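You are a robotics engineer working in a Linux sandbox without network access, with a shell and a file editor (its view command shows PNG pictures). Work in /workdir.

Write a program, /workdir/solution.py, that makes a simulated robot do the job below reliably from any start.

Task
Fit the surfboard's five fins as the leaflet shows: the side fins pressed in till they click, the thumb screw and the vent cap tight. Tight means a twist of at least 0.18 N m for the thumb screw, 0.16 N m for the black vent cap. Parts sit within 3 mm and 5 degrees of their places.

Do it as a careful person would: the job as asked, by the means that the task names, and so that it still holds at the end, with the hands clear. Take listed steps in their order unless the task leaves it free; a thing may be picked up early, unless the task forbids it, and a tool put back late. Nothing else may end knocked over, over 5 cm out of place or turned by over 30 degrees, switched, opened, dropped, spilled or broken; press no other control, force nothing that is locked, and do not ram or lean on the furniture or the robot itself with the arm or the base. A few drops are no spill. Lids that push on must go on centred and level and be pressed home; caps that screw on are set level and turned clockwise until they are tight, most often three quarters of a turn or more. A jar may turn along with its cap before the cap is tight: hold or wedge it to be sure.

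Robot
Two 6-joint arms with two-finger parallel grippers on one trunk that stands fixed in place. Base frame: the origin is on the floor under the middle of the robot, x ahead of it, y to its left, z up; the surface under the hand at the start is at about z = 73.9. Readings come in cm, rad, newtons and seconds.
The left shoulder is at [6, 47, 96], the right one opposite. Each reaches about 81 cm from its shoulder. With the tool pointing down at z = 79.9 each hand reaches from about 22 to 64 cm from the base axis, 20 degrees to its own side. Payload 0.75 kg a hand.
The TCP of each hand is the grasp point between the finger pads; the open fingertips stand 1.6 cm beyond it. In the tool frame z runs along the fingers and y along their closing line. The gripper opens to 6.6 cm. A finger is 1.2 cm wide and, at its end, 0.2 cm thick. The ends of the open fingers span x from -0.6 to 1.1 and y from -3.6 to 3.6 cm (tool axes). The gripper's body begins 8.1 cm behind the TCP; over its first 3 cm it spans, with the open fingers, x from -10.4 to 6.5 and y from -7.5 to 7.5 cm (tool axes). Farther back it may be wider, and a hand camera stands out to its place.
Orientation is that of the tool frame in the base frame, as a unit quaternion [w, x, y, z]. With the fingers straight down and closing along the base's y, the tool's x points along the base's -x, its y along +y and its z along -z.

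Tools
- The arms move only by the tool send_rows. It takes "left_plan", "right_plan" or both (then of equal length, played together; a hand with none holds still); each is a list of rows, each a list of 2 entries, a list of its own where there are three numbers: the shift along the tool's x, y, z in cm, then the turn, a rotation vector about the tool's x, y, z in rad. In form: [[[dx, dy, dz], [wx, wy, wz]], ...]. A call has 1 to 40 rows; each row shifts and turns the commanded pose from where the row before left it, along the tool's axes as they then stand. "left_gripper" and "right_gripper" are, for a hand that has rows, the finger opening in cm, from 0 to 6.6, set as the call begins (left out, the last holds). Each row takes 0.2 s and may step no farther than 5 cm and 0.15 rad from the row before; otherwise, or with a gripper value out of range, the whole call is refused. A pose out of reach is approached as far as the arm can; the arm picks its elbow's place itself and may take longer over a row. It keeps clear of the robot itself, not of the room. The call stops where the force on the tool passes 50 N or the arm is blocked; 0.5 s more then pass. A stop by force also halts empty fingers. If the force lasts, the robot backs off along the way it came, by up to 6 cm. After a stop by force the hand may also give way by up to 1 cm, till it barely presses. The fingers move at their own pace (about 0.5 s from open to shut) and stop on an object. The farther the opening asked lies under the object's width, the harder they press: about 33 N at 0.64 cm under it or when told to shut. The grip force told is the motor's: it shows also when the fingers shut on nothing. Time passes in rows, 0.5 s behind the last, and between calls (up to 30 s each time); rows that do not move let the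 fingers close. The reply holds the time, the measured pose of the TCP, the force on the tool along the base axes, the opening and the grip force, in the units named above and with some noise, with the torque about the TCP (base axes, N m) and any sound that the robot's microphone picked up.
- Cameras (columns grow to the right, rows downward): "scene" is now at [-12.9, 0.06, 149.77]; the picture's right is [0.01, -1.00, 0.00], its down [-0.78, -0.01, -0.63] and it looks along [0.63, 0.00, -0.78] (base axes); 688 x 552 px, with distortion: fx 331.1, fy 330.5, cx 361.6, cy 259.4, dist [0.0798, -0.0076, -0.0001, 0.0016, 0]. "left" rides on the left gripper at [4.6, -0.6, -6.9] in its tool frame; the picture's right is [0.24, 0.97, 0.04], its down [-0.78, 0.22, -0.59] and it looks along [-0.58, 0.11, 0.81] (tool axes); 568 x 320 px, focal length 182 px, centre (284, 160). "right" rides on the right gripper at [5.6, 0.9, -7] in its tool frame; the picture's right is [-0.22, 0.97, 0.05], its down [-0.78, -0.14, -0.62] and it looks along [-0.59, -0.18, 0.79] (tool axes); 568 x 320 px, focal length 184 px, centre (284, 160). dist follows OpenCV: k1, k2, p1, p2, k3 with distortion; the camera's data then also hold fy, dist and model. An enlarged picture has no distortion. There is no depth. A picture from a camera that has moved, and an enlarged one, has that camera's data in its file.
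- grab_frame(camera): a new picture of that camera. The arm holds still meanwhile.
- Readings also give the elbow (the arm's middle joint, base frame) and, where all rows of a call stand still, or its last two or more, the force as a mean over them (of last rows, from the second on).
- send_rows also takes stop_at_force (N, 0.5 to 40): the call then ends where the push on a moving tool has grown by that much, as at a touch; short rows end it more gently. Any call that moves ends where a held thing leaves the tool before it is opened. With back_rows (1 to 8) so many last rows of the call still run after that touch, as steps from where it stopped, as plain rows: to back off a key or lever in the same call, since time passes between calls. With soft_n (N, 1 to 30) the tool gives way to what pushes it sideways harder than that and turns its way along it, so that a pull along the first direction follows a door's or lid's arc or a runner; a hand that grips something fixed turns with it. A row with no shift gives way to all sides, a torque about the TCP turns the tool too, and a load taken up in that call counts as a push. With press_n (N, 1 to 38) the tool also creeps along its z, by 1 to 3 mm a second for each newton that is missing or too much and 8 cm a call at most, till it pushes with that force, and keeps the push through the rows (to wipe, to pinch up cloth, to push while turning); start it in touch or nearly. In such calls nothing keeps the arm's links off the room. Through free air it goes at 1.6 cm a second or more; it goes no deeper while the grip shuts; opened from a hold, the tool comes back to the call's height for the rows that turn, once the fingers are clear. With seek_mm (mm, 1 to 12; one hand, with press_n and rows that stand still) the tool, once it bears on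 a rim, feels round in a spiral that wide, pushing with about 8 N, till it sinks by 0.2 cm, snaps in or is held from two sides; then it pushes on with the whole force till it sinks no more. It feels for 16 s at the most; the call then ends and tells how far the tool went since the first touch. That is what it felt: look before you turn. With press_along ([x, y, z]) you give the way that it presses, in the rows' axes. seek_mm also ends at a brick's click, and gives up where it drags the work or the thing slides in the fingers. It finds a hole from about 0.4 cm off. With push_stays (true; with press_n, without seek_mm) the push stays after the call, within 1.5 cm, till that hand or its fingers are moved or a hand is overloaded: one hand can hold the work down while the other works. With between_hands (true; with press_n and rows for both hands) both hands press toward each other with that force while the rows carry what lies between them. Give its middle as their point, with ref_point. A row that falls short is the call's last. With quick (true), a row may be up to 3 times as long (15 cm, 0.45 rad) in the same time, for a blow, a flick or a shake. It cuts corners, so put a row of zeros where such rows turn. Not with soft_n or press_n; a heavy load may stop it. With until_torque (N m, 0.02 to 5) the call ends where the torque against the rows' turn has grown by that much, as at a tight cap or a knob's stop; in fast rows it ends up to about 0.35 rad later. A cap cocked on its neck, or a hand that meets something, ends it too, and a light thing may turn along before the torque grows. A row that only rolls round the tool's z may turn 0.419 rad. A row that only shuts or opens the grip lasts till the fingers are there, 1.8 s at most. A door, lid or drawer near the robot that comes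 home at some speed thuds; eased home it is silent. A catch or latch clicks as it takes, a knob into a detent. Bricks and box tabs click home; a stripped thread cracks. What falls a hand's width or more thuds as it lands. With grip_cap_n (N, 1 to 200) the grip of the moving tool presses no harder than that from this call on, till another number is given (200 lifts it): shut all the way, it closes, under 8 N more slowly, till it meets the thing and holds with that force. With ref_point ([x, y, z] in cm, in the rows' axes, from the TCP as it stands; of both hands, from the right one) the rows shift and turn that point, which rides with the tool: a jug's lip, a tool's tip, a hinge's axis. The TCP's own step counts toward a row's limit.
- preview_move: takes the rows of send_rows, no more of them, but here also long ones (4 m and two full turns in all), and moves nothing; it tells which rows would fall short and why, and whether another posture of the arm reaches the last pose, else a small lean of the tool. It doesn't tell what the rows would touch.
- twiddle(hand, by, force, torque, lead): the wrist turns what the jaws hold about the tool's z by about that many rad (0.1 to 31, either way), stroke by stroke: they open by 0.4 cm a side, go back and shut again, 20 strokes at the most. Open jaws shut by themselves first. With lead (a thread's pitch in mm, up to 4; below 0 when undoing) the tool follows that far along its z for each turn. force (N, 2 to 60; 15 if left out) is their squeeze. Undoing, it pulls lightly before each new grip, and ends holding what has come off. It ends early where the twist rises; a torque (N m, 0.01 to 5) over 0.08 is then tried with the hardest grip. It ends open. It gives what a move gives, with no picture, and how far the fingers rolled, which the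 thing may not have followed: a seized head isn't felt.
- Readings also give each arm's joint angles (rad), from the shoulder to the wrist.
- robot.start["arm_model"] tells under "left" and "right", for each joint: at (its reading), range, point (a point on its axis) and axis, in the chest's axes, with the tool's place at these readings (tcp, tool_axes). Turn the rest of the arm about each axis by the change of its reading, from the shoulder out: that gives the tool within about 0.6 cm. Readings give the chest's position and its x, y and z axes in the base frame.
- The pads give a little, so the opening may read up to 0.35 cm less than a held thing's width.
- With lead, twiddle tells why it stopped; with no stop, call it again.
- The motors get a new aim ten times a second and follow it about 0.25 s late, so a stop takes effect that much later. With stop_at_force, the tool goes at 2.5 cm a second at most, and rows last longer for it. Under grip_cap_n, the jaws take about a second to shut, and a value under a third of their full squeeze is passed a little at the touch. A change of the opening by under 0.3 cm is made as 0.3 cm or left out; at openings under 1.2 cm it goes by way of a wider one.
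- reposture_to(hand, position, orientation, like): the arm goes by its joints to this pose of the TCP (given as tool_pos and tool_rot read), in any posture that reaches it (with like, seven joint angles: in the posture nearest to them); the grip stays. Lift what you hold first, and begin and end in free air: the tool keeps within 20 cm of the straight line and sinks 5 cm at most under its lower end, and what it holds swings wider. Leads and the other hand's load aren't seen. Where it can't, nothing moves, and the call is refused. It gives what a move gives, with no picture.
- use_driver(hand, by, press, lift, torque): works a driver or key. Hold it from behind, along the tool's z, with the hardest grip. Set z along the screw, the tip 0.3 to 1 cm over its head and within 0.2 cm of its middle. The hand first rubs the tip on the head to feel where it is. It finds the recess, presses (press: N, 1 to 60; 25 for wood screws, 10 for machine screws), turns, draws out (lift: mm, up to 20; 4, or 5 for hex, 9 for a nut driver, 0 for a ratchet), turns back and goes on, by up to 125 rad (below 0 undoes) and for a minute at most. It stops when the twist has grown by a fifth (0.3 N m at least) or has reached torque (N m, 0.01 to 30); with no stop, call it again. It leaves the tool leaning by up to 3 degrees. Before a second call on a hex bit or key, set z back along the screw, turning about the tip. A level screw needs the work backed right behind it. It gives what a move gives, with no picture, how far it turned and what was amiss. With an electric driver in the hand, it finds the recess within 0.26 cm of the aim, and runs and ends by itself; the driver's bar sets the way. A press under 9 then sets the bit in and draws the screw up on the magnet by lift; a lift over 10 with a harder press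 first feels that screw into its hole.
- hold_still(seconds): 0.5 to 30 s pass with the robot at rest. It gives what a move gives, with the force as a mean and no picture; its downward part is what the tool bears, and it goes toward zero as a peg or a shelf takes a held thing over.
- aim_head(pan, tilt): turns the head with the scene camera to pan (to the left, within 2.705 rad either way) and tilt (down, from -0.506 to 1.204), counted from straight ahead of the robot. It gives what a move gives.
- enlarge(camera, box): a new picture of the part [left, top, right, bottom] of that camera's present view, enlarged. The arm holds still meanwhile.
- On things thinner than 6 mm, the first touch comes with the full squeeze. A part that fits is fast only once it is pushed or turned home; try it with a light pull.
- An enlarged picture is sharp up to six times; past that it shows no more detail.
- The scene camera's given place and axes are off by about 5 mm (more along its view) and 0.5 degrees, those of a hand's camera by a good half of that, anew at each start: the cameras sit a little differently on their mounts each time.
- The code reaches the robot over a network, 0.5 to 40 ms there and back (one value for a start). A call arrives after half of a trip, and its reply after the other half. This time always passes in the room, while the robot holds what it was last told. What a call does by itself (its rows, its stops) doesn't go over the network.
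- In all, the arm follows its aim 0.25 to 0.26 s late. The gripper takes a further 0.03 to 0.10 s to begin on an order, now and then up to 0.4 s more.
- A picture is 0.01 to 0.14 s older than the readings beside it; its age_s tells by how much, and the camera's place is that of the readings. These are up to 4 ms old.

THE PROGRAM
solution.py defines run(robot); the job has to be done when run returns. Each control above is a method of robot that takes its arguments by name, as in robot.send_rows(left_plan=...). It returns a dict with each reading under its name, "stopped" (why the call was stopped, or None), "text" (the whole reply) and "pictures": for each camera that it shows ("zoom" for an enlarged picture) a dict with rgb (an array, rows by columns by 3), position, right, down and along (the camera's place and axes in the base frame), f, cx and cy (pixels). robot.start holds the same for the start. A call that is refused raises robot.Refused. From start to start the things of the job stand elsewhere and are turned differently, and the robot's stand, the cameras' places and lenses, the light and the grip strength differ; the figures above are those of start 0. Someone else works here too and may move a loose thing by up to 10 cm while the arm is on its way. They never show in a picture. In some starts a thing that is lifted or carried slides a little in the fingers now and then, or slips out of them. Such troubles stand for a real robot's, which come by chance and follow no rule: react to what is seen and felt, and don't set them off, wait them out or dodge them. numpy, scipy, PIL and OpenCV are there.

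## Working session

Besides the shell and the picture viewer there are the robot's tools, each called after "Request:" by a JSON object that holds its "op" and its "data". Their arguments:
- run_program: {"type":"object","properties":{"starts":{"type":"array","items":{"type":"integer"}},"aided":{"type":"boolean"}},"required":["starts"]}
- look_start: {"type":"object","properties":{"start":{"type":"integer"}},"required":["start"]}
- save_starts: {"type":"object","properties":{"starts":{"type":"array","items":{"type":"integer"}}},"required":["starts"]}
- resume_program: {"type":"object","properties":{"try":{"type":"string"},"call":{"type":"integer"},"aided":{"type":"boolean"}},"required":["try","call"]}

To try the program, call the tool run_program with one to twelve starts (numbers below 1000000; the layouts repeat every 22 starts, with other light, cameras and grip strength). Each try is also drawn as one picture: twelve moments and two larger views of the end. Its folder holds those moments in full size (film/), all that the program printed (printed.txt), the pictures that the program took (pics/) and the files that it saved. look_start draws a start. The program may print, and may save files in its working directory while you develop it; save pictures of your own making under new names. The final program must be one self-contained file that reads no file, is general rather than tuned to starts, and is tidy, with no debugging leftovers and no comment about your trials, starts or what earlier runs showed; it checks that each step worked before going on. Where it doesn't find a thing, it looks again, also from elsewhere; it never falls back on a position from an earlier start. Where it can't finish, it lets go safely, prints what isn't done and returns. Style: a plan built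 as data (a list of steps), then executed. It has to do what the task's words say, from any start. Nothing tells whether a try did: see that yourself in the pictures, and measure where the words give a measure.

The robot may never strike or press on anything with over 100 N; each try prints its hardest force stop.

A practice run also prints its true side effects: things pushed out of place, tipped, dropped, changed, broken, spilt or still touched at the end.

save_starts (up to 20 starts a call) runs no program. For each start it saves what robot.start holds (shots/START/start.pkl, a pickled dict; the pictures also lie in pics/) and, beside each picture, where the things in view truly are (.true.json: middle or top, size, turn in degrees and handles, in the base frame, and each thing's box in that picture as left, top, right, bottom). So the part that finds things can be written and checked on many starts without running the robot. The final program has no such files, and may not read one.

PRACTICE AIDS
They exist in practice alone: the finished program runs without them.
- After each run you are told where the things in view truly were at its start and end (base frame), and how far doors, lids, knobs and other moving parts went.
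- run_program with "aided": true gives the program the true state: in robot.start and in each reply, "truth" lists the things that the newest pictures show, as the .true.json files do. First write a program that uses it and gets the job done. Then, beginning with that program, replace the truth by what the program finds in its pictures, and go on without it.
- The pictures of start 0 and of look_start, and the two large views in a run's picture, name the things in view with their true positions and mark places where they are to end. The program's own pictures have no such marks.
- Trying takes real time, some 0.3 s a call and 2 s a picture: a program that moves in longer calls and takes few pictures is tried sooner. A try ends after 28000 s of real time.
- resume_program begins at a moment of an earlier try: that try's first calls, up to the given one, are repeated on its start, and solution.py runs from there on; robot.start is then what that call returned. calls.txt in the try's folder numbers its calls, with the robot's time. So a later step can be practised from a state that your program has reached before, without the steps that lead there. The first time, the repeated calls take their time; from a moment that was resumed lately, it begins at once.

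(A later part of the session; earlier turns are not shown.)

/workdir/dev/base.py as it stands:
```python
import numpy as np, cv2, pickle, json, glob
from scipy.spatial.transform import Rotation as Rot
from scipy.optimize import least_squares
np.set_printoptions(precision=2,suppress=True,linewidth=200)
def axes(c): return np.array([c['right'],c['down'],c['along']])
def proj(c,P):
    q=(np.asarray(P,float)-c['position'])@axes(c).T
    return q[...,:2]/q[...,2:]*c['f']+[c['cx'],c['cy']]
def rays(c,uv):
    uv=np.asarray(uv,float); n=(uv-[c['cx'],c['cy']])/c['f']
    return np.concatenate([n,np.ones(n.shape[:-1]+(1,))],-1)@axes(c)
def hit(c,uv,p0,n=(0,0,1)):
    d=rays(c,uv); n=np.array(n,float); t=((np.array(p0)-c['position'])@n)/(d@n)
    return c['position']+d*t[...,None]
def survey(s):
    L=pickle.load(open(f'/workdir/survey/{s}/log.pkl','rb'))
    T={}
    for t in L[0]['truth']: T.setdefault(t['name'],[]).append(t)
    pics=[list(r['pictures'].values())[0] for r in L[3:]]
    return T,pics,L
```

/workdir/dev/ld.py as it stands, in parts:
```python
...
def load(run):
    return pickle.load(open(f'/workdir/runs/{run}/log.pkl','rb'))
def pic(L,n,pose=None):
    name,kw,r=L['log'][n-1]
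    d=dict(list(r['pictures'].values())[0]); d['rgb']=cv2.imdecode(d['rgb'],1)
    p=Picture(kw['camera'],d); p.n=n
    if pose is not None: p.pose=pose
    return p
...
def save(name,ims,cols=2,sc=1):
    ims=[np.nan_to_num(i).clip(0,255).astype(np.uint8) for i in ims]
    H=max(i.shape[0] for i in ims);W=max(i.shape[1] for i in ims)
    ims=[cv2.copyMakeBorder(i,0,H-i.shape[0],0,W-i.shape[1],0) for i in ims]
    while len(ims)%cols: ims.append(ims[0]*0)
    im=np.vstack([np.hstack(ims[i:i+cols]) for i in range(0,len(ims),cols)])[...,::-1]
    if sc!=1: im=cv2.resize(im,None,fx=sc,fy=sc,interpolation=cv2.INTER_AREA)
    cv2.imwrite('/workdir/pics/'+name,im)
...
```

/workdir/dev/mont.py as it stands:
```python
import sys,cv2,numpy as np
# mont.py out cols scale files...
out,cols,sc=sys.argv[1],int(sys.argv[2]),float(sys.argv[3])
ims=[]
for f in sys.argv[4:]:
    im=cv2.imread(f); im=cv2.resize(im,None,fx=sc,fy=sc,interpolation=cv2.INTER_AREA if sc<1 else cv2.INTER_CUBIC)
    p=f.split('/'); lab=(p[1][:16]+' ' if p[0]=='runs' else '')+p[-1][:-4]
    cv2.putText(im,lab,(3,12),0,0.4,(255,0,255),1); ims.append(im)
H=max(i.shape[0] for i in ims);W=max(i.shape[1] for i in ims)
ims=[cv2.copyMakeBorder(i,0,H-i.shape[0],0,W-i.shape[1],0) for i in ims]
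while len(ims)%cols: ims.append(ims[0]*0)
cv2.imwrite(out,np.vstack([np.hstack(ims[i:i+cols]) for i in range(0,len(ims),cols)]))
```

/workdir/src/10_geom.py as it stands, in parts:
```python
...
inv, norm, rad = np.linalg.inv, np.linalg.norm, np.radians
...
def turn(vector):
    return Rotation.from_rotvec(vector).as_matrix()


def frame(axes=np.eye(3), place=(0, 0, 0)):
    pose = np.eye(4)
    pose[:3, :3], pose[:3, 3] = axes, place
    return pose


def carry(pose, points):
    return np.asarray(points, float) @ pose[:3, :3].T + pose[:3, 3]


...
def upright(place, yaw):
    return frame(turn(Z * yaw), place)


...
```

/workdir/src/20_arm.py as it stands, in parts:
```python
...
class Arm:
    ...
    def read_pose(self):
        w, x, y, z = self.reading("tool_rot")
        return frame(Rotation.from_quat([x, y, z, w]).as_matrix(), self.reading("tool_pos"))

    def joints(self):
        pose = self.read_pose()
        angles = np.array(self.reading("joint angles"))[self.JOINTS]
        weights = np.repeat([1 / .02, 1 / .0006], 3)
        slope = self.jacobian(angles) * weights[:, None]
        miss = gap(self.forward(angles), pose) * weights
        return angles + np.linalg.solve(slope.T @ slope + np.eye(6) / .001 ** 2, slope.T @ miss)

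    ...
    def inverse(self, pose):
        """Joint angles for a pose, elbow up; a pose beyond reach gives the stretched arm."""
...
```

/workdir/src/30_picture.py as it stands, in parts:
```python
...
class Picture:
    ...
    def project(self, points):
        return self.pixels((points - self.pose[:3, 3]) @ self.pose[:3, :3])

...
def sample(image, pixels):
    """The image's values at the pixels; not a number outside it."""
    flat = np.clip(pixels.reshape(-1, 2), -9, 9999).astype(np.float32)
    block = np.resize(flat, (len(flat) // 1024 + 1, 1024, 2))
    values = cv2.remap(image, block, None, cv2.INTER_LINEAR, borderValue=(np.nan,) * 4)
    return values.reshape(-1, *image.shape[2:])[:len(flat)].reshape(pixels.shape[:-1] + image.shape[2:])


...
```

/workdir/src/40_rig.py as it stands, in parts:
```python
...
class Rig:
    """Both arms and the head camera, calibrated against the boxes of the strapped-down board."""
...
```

```bash
cd /workdir && cat runs/010_start15/out.txt | cut -c1-260
```

```text
size 96.22 board [54.16 17.95 83.15][-92.4 0. 0. ] bench 74.59 head [-0.4 1.19 -0.51 0.11 -2.15 -0.39]
left off [-0.7 0.13 -0.18 0.91 3.57 -1.31] flex [-0. -0. -0.04 -0.21 -0.43 0. ] eye [ 0.26 -0.2 0.07][ 0. -0.2 0. ]
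right off [-0.33 0.04 0.11 1.78 1.36 0.62] flex [ 0. -0.01 -0.03 -0.52 -0.32 0. ] eye [-0.2 -0.33 0.26][-0.1 0. 0. ]
res s1.0 l1.2 l1.8 l2.0 l1.0 l0.7 l0.6 l2.3 l1.1 l1.5 r2.0 r0.7 r1.1 r1.1 r1.0 r1.0 r0.6
0.36 1.00
0.36 1.00
fine [25 14 17] [-10 -15 -6] [-2 13 1] [ 4 9 18] [ 2.57 11. 8.23 4.28 3.8 2.3 ]
fine [ 1 -1 -18] [-5 -6 7] [-1 2 4] [ 0 -8 7] [ 2.36 11. 9.69 4.31 4.54 1.53]
fine [ 2 -4 33] [ 4 -13 22] [ 4 2 -13] [ -8 0 -22] [ 2.24 15.17 9.69 3.07 4.91 1.75]
fine [0 0 7] [ 12 -13 23] [-9 -5 -8] [4 2 3] [ 2.24 14.78 6.7 3.08 3.57 2.44]
fine [-27 4 -15] [16 -7 10] [12 7 3] [ 0 -1 -6] [ 2.14 14.86 4.81 1.43 2.64 2.71]
fine [-11 -9 2] [ 1 2 -7] [ 3 3 15] [ 4 2 13] [ 2.91 14.23 4.88 1.7 1.87 1. ]
creep 1 [0.05 0.02 0.13][ 0. -0.5 -0.2]
creep 3 [0.03 0.02 0.12][ 0. -0.4 -0.2]
creep 10 [0.02 0.02 0.12][ 0. -0.4 -0.2]
#102 down 3.0 l [59.33 36.08 86.12] lead [-3 14 -5 -2 2 1] F [-5.1, -0.3, 0.4] T [-0.01, -0.11, 0.04] w 0.00 24.50
[ 5.16 18.13 2.97]
#103 down 2.5 l [59.1 35.85 85.48] lead [ 3 -16 3 1 -1 -1] F [7.3, 0.8, -2.1] T [0.01, 0.1, -0.09] w 0.00 24.20
[ 4.93 17.9 2.32]
#104 down 2.0 l [59.17 35.94 85.17] lead [-4 15 -3 2 -1 -8] F [-4.9, 0.0, 0.3] T [-0.06, 0.06, -0.01] w 0.00 23.80
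[ 5.01 17.99 2.01]
#105 down 1.7 l [59.17 36.07 84.85] lead [-3 16 1 4 1 -6] F [-4.0, -0.3, 0.6] T [0.07, -0.06, 0.01] w 0.00 24.00
[ 5.01 18.12 1.69]
#106 down 1.4 l [59.22 35.93 84.65] lead [ 2 19 -1 2 3 -9] F [0.0, -0.4, 1.4] T [0.03, 0.09, -0.05] w 0.00 23.90
[ 5.06 17.98 1.49]
#107 down 1.1 l [59.17 35.94 84.39] lead [-2 22 -2 -1 -3 -6] F [-6.9, 0.1, 5.4] T [0.02, -0.01, 0.05] w 0.00 24.50
[ 5. 17.99 1.24]
#108 press 5 l [59.19 35.94 84.39] lead [-2 32 5 -9 -4 -3] F [-1.8, 0.9, 9.7] T [-0.11, 0.13, -0.07] w 0.00 24.20
[ 0.02 0. -0.01][-0. -0.1 -0.1] [-0.3 0.8 -0.9 0.8 0.1 -3.1]
seen [-0.05 -0.1 0.09][0.2 0. 0.1]
#110 press 10 l [59.22 35.97 84.35] lead [ 0 41 10 -19 -4 -2] F [-4.1, 0.5, 17.4] T [-0.15, 0.04, -0.06] w 0.00 24.10
[ 0.05 0.03 -0.05][-0.2 -0.1 -0. ] [-1.5 1.8 -0.5 3.7 -1.3 -4.6]
seen [-0.08 -0.12 0.12][ 0.2 0. -0. ]
#112 press 20 l [59.26 35.98 84.33] lead [ 0 62 22 -34 -6 -2] F [-1.9, 1.1, 24.9] T [-0.19, 0.16, -0.08] w 0.00 24.20
[ 0.09 0.03 -0.07][-0.2 -0.2 0.1] [-1.9 2.4 -0.5 5.3 -3.1 -4.8]
seen [-0.12 -0.13 0.15][ 0.2 0.1 -0.1]
#114 press 30 l [59.28 35.98 84.28] lead [ 0 82 34 -49 -7 -1] F [-1.7, 2.2, 39.7] T [-0.24, 0.08, -0.17] w 0.00 23.80
[ 0.12 0.03 -0.12][-0.2 -0.3 0.1] [-1.9 3.3 -0.3 5.9 -5.1 -6. ]
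seen [-0.16 -0.12 0.19][ 0.2 -0. -0.1]
#116 press 0 l [59.18 35.94 84.41] lead [ -2 20 2 0 -7 -11] F [-6.8, 1.0, 6.2] T [-0.06, 0.02, 0.03] w 0.00 23.90
[ 0.01 -0. 0.01][-0. 0.2 0.1] [ 0.1 2.1 -4.4 -1.1 4.2 4.7]
seen [-0.04 -0.09 0.07][ 0.2 -0. -0. ]
cpu 7.73
```

```bash
cd /workdir/dev && cat > k1.py <<'E'
from ld import *
import sys
L=load(sys.argv[1])
class R: start=L['start']
r=Rig(R); np.set_printoptions(formatter={'float':'{:6.1f}'.format})
s=sys.argv[2]; a=r.arms[s]; lo,hi=map(int,sys.argv[3].split('-'))
r.link.state=dict(L['start']); C=a.read_pose(); q0=c0=a.joints()
for i,(name,kw,rep) in enumerate(L['log']):
    if name!='send_rows': continue
    r.link.state.update(rep)
    if s+'_plan' in kw:
        for d,w in kw[s+'_plan']: C=C@frame(turn(w),d)
        q=a.joints(); c=a.inverse(C)
        if lo<=i+1<=hi: print(i+1,len(kw[s+'_plan']),'dq',(q-q0)*1e3,'lead',(c-q)*1e3)
        q0=q
E
python k1.py 010_start15 left 75-107
```

```text
75 18 dq [ 149.4    8.7   87.6   50.2 -162.4   52.9] lead [   3.3    2.7    2.4   -9.9   -7.7    3.9]
76 2 dq [  -3.1    2.8  -17.2  -11.0    6.0    0.1] lead [  -1.1    0.6   -9.0  -16.0   -3.4    4.7]
77 1 dq [   5.2    0.3    2.6    2.4   -2.3    1.7] lead [   1.8  -23.7    9.4   -7.0  -12.2    3.7]
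78 1 dq [  -0.8    0.1    5.9    1.4   -5.2   -6.5] lead [  -4.1  -26.2    7.5   -7.0   -9.4    1.4]
79 4 dq [ -18.9   23.9  -23.6   16.4    9.7  -19.4] lead [  -3.2    6.1  -14.2  -11.0    1.0    2.9]
80 1 dq [   0.2    7.1   -5.0   -4.1    0.6   -2.4] lead [   2.9    4.7  -14.0  -19.7    2.9   11.7]
81 1 dq [   3.3   -0.1   -3.1   -6.6    3.2    9.5] lead [   1.0  -18.7  -10.7  -13.2    1.5    4.4]
82 1 dq [  -1.8    0.1    0.6   -0.6    0.3   -7.9] lead [  -4.1  -20.2    7.9   -4.0   -9.2    2.5]
83 6 dq [  11.1  -43.7  100.2   18.5  -45.3  -17.7] lead [   2.3  -28.0    8.7  -10.1  -10.2    0.6]
84 2 dq [   0.3   -3.9    0.3   -7.2    0.3   -3.7] lead [   3.9  -32.0    9.0  -14.6  -10.9    1.9]
85 1 dq [   3.7   -8.6    1.5   -1.1   -1.3    0.5] lead [   1.8  -27.3    7.7   -3.2  -10.4    5.6]
86 1 dq [  -4.4    1.5   -1.3   12.2    1.4   -1.8] lead [  -2.1    4.2  -10.7  -12.2   -0.7    8.1]
87 5 dq [  -3.8   32.2  -79.1  -40.8   35.3   40.8] lead [  -1.5    0.7   -7.7  -18.3   -4.2   10.6]
88 1 dq [  -0.6   -4.3   10.9   -4.1  -10.1    8.3] lead [  -0.3  -28.8    3.9  -14.4   -8.0    6.0]
89 1 dq [   1.1   -0.5  -10.0    0.5    4.5   -2.6] lead [   2.9    2.4   -8.9   -8.8   -0.1    0.2]
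90 1 dq [   0.6    3.1   -0.6    0.7    6.3   -4.7] lead [   1.9    0.7    7.2   -6.0   -4.8    2.6]
91 3 dq [   2.3   16.7  -14.9   28.7   -6.5   -6.4] lead [   1.7    0.1   -2.3   -7.1   -7.9    0.1]
92 2 dq [  -1.3   -2.8   13.0   -4.4    3.1   -5.3] lead [  -2.2  -27.4    4.7   -9.9   -2.2    3.2]
93 1 dq [  -0.3    0.2    0.9   11.0   -0.7    2.1] lead [  -1.9    2.8  -12.2  -13.3   -0.5    8.9]
94 1 dq [   0.1    1.4   -8.0   -7.0    3.5    2.9] lead [   2.3    3.3   -9.0  -16.4   -2.3    6.9]
95 4 dq [   6.3  -31.8   42.8  -11.6  -16.0    4.8] lead [   4.9  -27.7    2.2  -18.3   -5.5   10.9]
96 1 dq [   3.5   -5.2    4.3   -3.6   -1.5    6.5] lead [   3.5  -23.7   -1.0  -16.5    2.3    8.2]
97 1 dq [  -0.5    7.3   -4.1    0.9    4.8   -4.4] lead [  -3.7    3.4  -10.8  -12.7   -0.4    4.6]
98 1 dq [  -0.3   -0.2   -0.4   -0.6    1.6    7.7] lead [  -4.0  -28.2    0.3  -11.1   -6.5    3.0]
102 17 dq [  -4.7  217.3 -334.6  -24.1   97.4   58.4] lead [  -3.2   -4.9    4.8   -9.8   -8.8   -1.6]
103 3 dq [   1.4   -0.1   27.2   15.4  -23.8  -19.5] lead [   2.8  -35.1    9.7  -12.0   -9.4    4.6]
104 2 dq [   0.5    5.3   -1.9   -6.2   -5.9   10.4] lead [  -4.8   -4.5    3.8  -11.4   -9.2   -2.9]
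105 2 dq [  -2.3    3.2    5.2    1.2   -7.5   -9.1] lead [  -3.6   -2.8    7.5   -8.5   -7.0   -1.0]
106 2 dq [   2.0    3.2    1.9    4.3   -7.4   -1.5] lead [   1.3    0.5    5.3  -10.7   -5.0   -3.6]
107 2 dq [  -1.8    5.4    0.8    5.1    0.7   -6.9] lead [  -3.0    2.8    4.2  -14.4  -10.9   -1.0]
```

```bash
cd /workdir/dev && python k1.py 010_start15 left 64-74; python - <<'E'
from ld import *
L=load('010_start15')
for i in (65,67,69,71,73,98,99,100,101):
    n,kw,r=L['log'][i-1]
    if 'left_tool_pos' not in r: n,kw,r=L['log'][i]
    print(i,n,r['clock'],r['left_tool_pos'],r['left_tool_rot'],r['left_joint angles'],r['left_contact_force'],'|',r['right_tool_pos'],r['right_joint angles'])
E
```

```text
64 4 dq [  -0.1    0.0   -1.6   -2.0   -1.4    1.3] lead [   0.6    5.4  -16.7  -18.9    3.5   10.0]
66 4 dq [  -0.0    1.2   -0.4   -0.9    1.4   -0.5] lead [   0.6    4.2  -16.3  -17.9    2.1   10.5]
68 4 dq [   0.1   -0.6   -1.7   -1.3    0.6    0.9] lead [   0.6    4.9  -14.6  -16.6    1.5    9.6]
70 4 dq [   0.2    0.0   -0.8   -1.6    0.9    0.0] lead [   0.4    4.9  -13.8  -15.0    0.7    9.6]
72 4 dq [   0.3    5.9   -7.8   -2.7    6.7    4.2] lead [   0.1   -1.0   -6.0  -12.3   -6.0    5.3]
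74 4 dq [  -0.1   -0.5   -0.2   -1.0   -3.8    3.0] lead [   0.2   -0.5   -5.8  -11.3   -2.2    2.3]
65 send_rows 81.4 [55.02, 42.99, 90.64] [0.19, 0.686, -0.668, 0.216] [-0.143, 0.552, 0.0, 1.398, 0.609, 1.292, 1.251] [-5.0, -0.9, -0.5] | [30.23, -41.54, 108.26] [0.232, -0.393, 0.0, 1.89, -0.012, 1.599, 0.215]
67 send_rows 82.9 [55.04, 43.0, 90.71] [0.189, 0.686, -0.668, 0.216] [-0.143, 0.552, 0.0, 1.396, 0.607, 1.293, 1.251] [-5.6, -1.1, 0.0] | [30.23, -41.54, 108.26] [0.232, -0.393, 0.0, 1.89, -0.012, 1.599, 0.215]
69 send_rows 84.4 [55.06, 43.02, 90.73] [0.189, 0.686, -0.669, 0.215] [-0.143, 0.552, 0.0, 1.396, 0.607, 1.293, 1.251] [-4.1, 0.0, -0.1] | [30.23, -41.54, 108.26] [0.232, -0.393, 0.0, 1.89, -0.012, 1.599, 0.215]
71 send_rows 86.0 [55.09, 43.04, 90.63] [0.191, 0.686, -0.669, 0.213] [-0.143, 0.557, 0.0, 1.388, 0.604, 1.3, 1.257] [-3.5, -0.7, 0.2] | [30.23, -41.54, 108.26] [0.232, -0.393, 0.0, 1.89, -0.012, 1.599, 0.215]
73 send_rows 87.7 [55.17, 43.07, 90.65] [0.189, 0.688, -0.668, 0.213] [-0.143, 0.557, 0.0, 1.388, 0.604, 1.297, 1.258] [-2.0, -0.4, 0.5] | [30.23, -41.54, 108.26] [0.232, -0.393, 0.0, 1.89, -0.012, 1.599, 0.215]
98 send_rows 112.5 [54.44, 35.79, 87.56] [0.187, 0.689, -0.668, 0.212] [0.009, 0.562, 0.0, 1.491, 0.644, 1.126, 1.314] [1.6, 1.2, -3.0] | [30.23, -41.54, 108.26] [0.232, -0.393, 0.0, 1.89, -0.012, 1.599, 0.215]
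99 hold_still 114.0 [54.44, 35.79, 87.56] [0.188, 0.689, -0.667, 0.212] [0.009, 0.562, 0.0, 1.491, 0.644, 1.126, 1.314] [2.1, -1.3, -2.2] | [30.23, -41.54, 108.26] [0.232, -0.393, 0.0, 1.89, -0.012, 1.599, 0.215]
100 hold_still 117.5 [54.44, 35.79, 87.56] [0.187, 0.689, -0.667, 0.213] [0.009, 0.562, 0.0, 1.491, 0.644, 1.126, 1.314] [1.2, 0.2, -2.2] | [30.23, -41.54, 108.26] [0.232, -0.393, 0.0, 1.89, -0.012, 1.599, 0.215]
101 hold_still 128.0 [54.45, 35.79, 87.56] [0.187, 0.689, -0.667, 0.213] [0.009, 0.562, 0.0, 1.491, 0.644, 1.126, 1.314] [1.7, -0.7, -2.4] | [30.23, -41.54, 108.26] [0.232, -0.393, 0.0, 1.89, -0.012, 1.599, 0.215]
```

```bash
cd /workdir/dev && cat > g1.py <<'E'
from ld import *
L=load('010_start15'); keep,size,board,head=pickle.load(open('../runs/010_start15/keep.pkl','rb'))
ims=[]
for k,ax in ((1,0),(2,1)):
    n,pp,P,w=keep[k]; p=pic(L,n,pp); c=.028
    zs=np.arange(-22,3,c); us=np.arange(-12,9,c)
    g=np.zeros((len(us),len(zs),3)); g[...,2]=zs; g[...,ax]=us[:,None]
    im=np.nan_to_num(sample(p.rgb,p.project(carry(P,g)))); im=255*(im/255)**.5
    for t in range(-22,3,2):
        i=int((t+22)/c); im[:,i]=.6*im[:,i]+[100,0,0]; cv2.putText(im,str(t),(i,12),0,.4,(255,0,0))
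    for t in range(-12,9,2):
        i=int((t+12)/c); im[i]=.6*im[i]+[100,0,0]; cv2.putText(im,str(t),(0,i),0,.4,(255,0,0))
    ims.append(im)
save('a.png',ims)
E
python g1.py
```

```text
(no output)
```

View /workdir/pics/a.png

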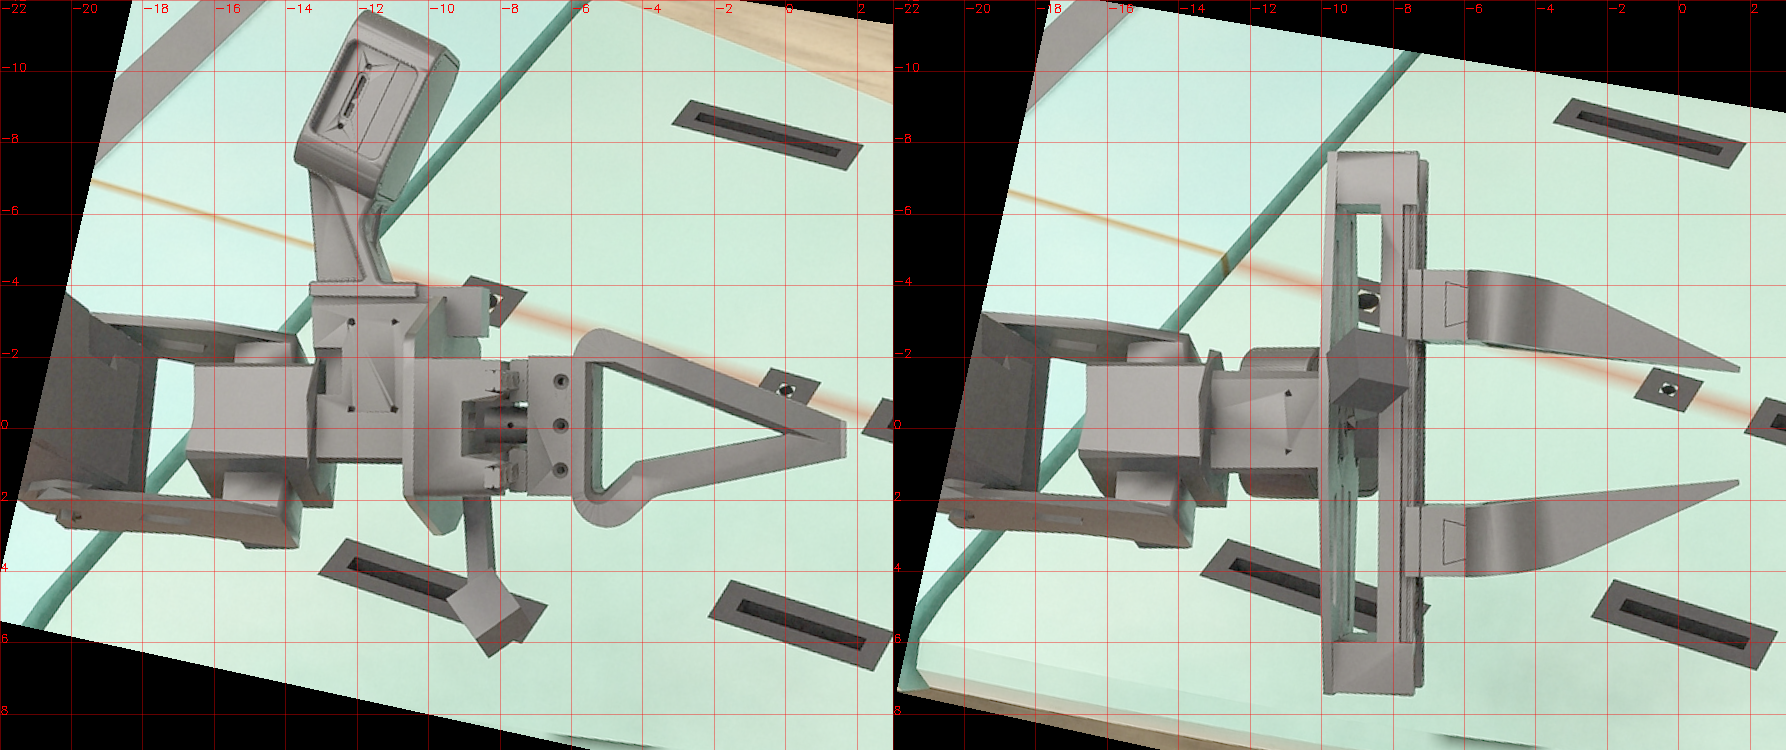

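```bash
cd /workdir/dev && python - <<'E'
from ld import *
import base
O=pickle.load(open('layouts.pkl','rb'))
for s,(B,size,bench,T) in O.items():
    _,_,L=base.survey(s); lf=[t for r in L for t in r.get('truth',[]) if t['name']=='leaflet']
    h=T['fin holder'][0]; H=upright(h['centre'],rad(h['yaw'])); tip=carry(H,np.array([7,12,0])*size); rail=carry(H,[7*size+7,12*size+7.5,0])
    sh=T['screw holder'][0]; c=carry(inv(H),sh['centre']); pl=carry(inv(B),carry(H,np.array([[-11,12,0],[-7.5,0,0],[-7.5,-15,0]])*size))
    print(s,'rail',rail[:2].round(),'leaf',lf[0]['centre'][:2] if lf else None,lf[0]['yaw'] if lf else '','sh',sh['centre'][:2],sh['yaw']+90,'in fh',c[:2].round(),round(sh['yaw']-h['yaw']),'plate',(pl[0,:2]/size).round(1))
print(lf[0],{t['name'] for r in L for t in r.get('truth',[])})
E
```

```text
0 rail [ 61. -10.] leaf None  sh [32.2, -13.6] 17.0 in fh [ 17. -10.] 17 plate [10.1  4.1]
1 rail [ 62. -19.] leaf None  sh [50.8, -21.6] 35.0 in fh [16.  7.] 34 plate [18.3  5.1]
2 rail [ 68. -20.] leaf None  sh [40.1, -25.4] -23.0 in fh [ 17. -10.] -27 plate [16.7  9.3]
3 rail [ 65. -24.] leaf None  sh [35.6, -23.7] -12.0 in fh [ 16. -10.] -8 plate [13.5  7.2]
4 rail [ 72. -13.] leaf None  sh [45.1, -29.1] -10.0 in fh [ 20. -11.] -30 plate [5.5 5.7]
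5 rail [ 65. -23.] leaf None  sh [38.8, -24.2] -20.0 in fh [22. -6.] -4 plate [19.1 13. ]
6 rail [ 69. -20.] leaf None  sh [57.6, -27.1] -21.0 in fh [21.  8.] -23 plate [10.2  7.5]
7 rail [ 63. -27.] leaf None  sh [50.2, -24.3] -11.0 in fh [15.  6.] 5 plate [15.8 12. ]
8 rail [ 62. -27.] leaf [74.0, -16.6] -95.0 sh [42.5, -26.8] -29.0 in fh [19.  1.] -16 plate [16.2 10.9]
9 rail [ 57. -19.] leaf None  sh [54.2, -24.8] 37.0 in fh [20. 19.] 58 plate [14.1  8. ]
10 rail [ 69. -19.] leaf None  sh [47.8, -28.5] -29.0 in fh [22. -2.] -33 plate [11.5  6.1]
11 rail [ 66. -16.] leaf None  sh [53.1, -23.8] 4.0 in fh [21.  5.] -2 plate [9.6 3.6]
12 rail [ 61. -15.] leaf None  sh [48.5, -16.6] -11.0 in fh [14.  7.] -16 plate [19.7  3.3]
13 rail [ 69. -22.] leaf None  sh [48.9, -23.5] 17.0 in fh [15. -2.] 17 plate [14.4 10. ]
14 rail [ 69. -12.] leaf None  sh [45.3, -25.0] -14.0 in fh [20. -7.] -30 plate [6.8 4.3]
15 rail [ 66. -25.] leaf None  sh [45.7, -24.9] 22.0 in fh [17. -1.] 34 plate [16.7 10. ]
16 rail [ 63. -17.] leaf None  sh [35.3, -28.2] -21.0 in fh [24. -9.] -22 plate [9.6 4.7]
17 rail [ 63. -16.] leaf [71.5, -13.6] -96.0 sh [47.9, -22.4] 10.0 in fh [19.  3.] 4 plate [9.5 1. ]
18 rail [ 66. -15.] leaf None  sh [37.5, -19.4] 31.0 in fh [16. -9.] 25 plate [11.9  6. ]
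19 rail [ 67. -21.] leaf None  sh [42.4, -21.6] -25.0 in fh [15. -6.] -25 plate [17.5  7.3]
20 rail [ 61. -32.] leaf None  sh [41.1, -29.7] 9.0 in fh [22.  1.] 41 plate [22.1 18.1]
21 rail [ 59. -11.] leaf None  sh [52.1, -15.8] -37.0 in fh [19. 12.] -34 plate [7.1 1.6]Traceback (most recent call last):
  File "<stdin>", line 9, in <module>
IndexError: list index out of range
```

```bash
cd /workdir && python dev/mont.py pics/a.png 3 0.75 survey/{4,14,21,17,6,11}/pics/006_zoom.png
```

```text
(no output)
```

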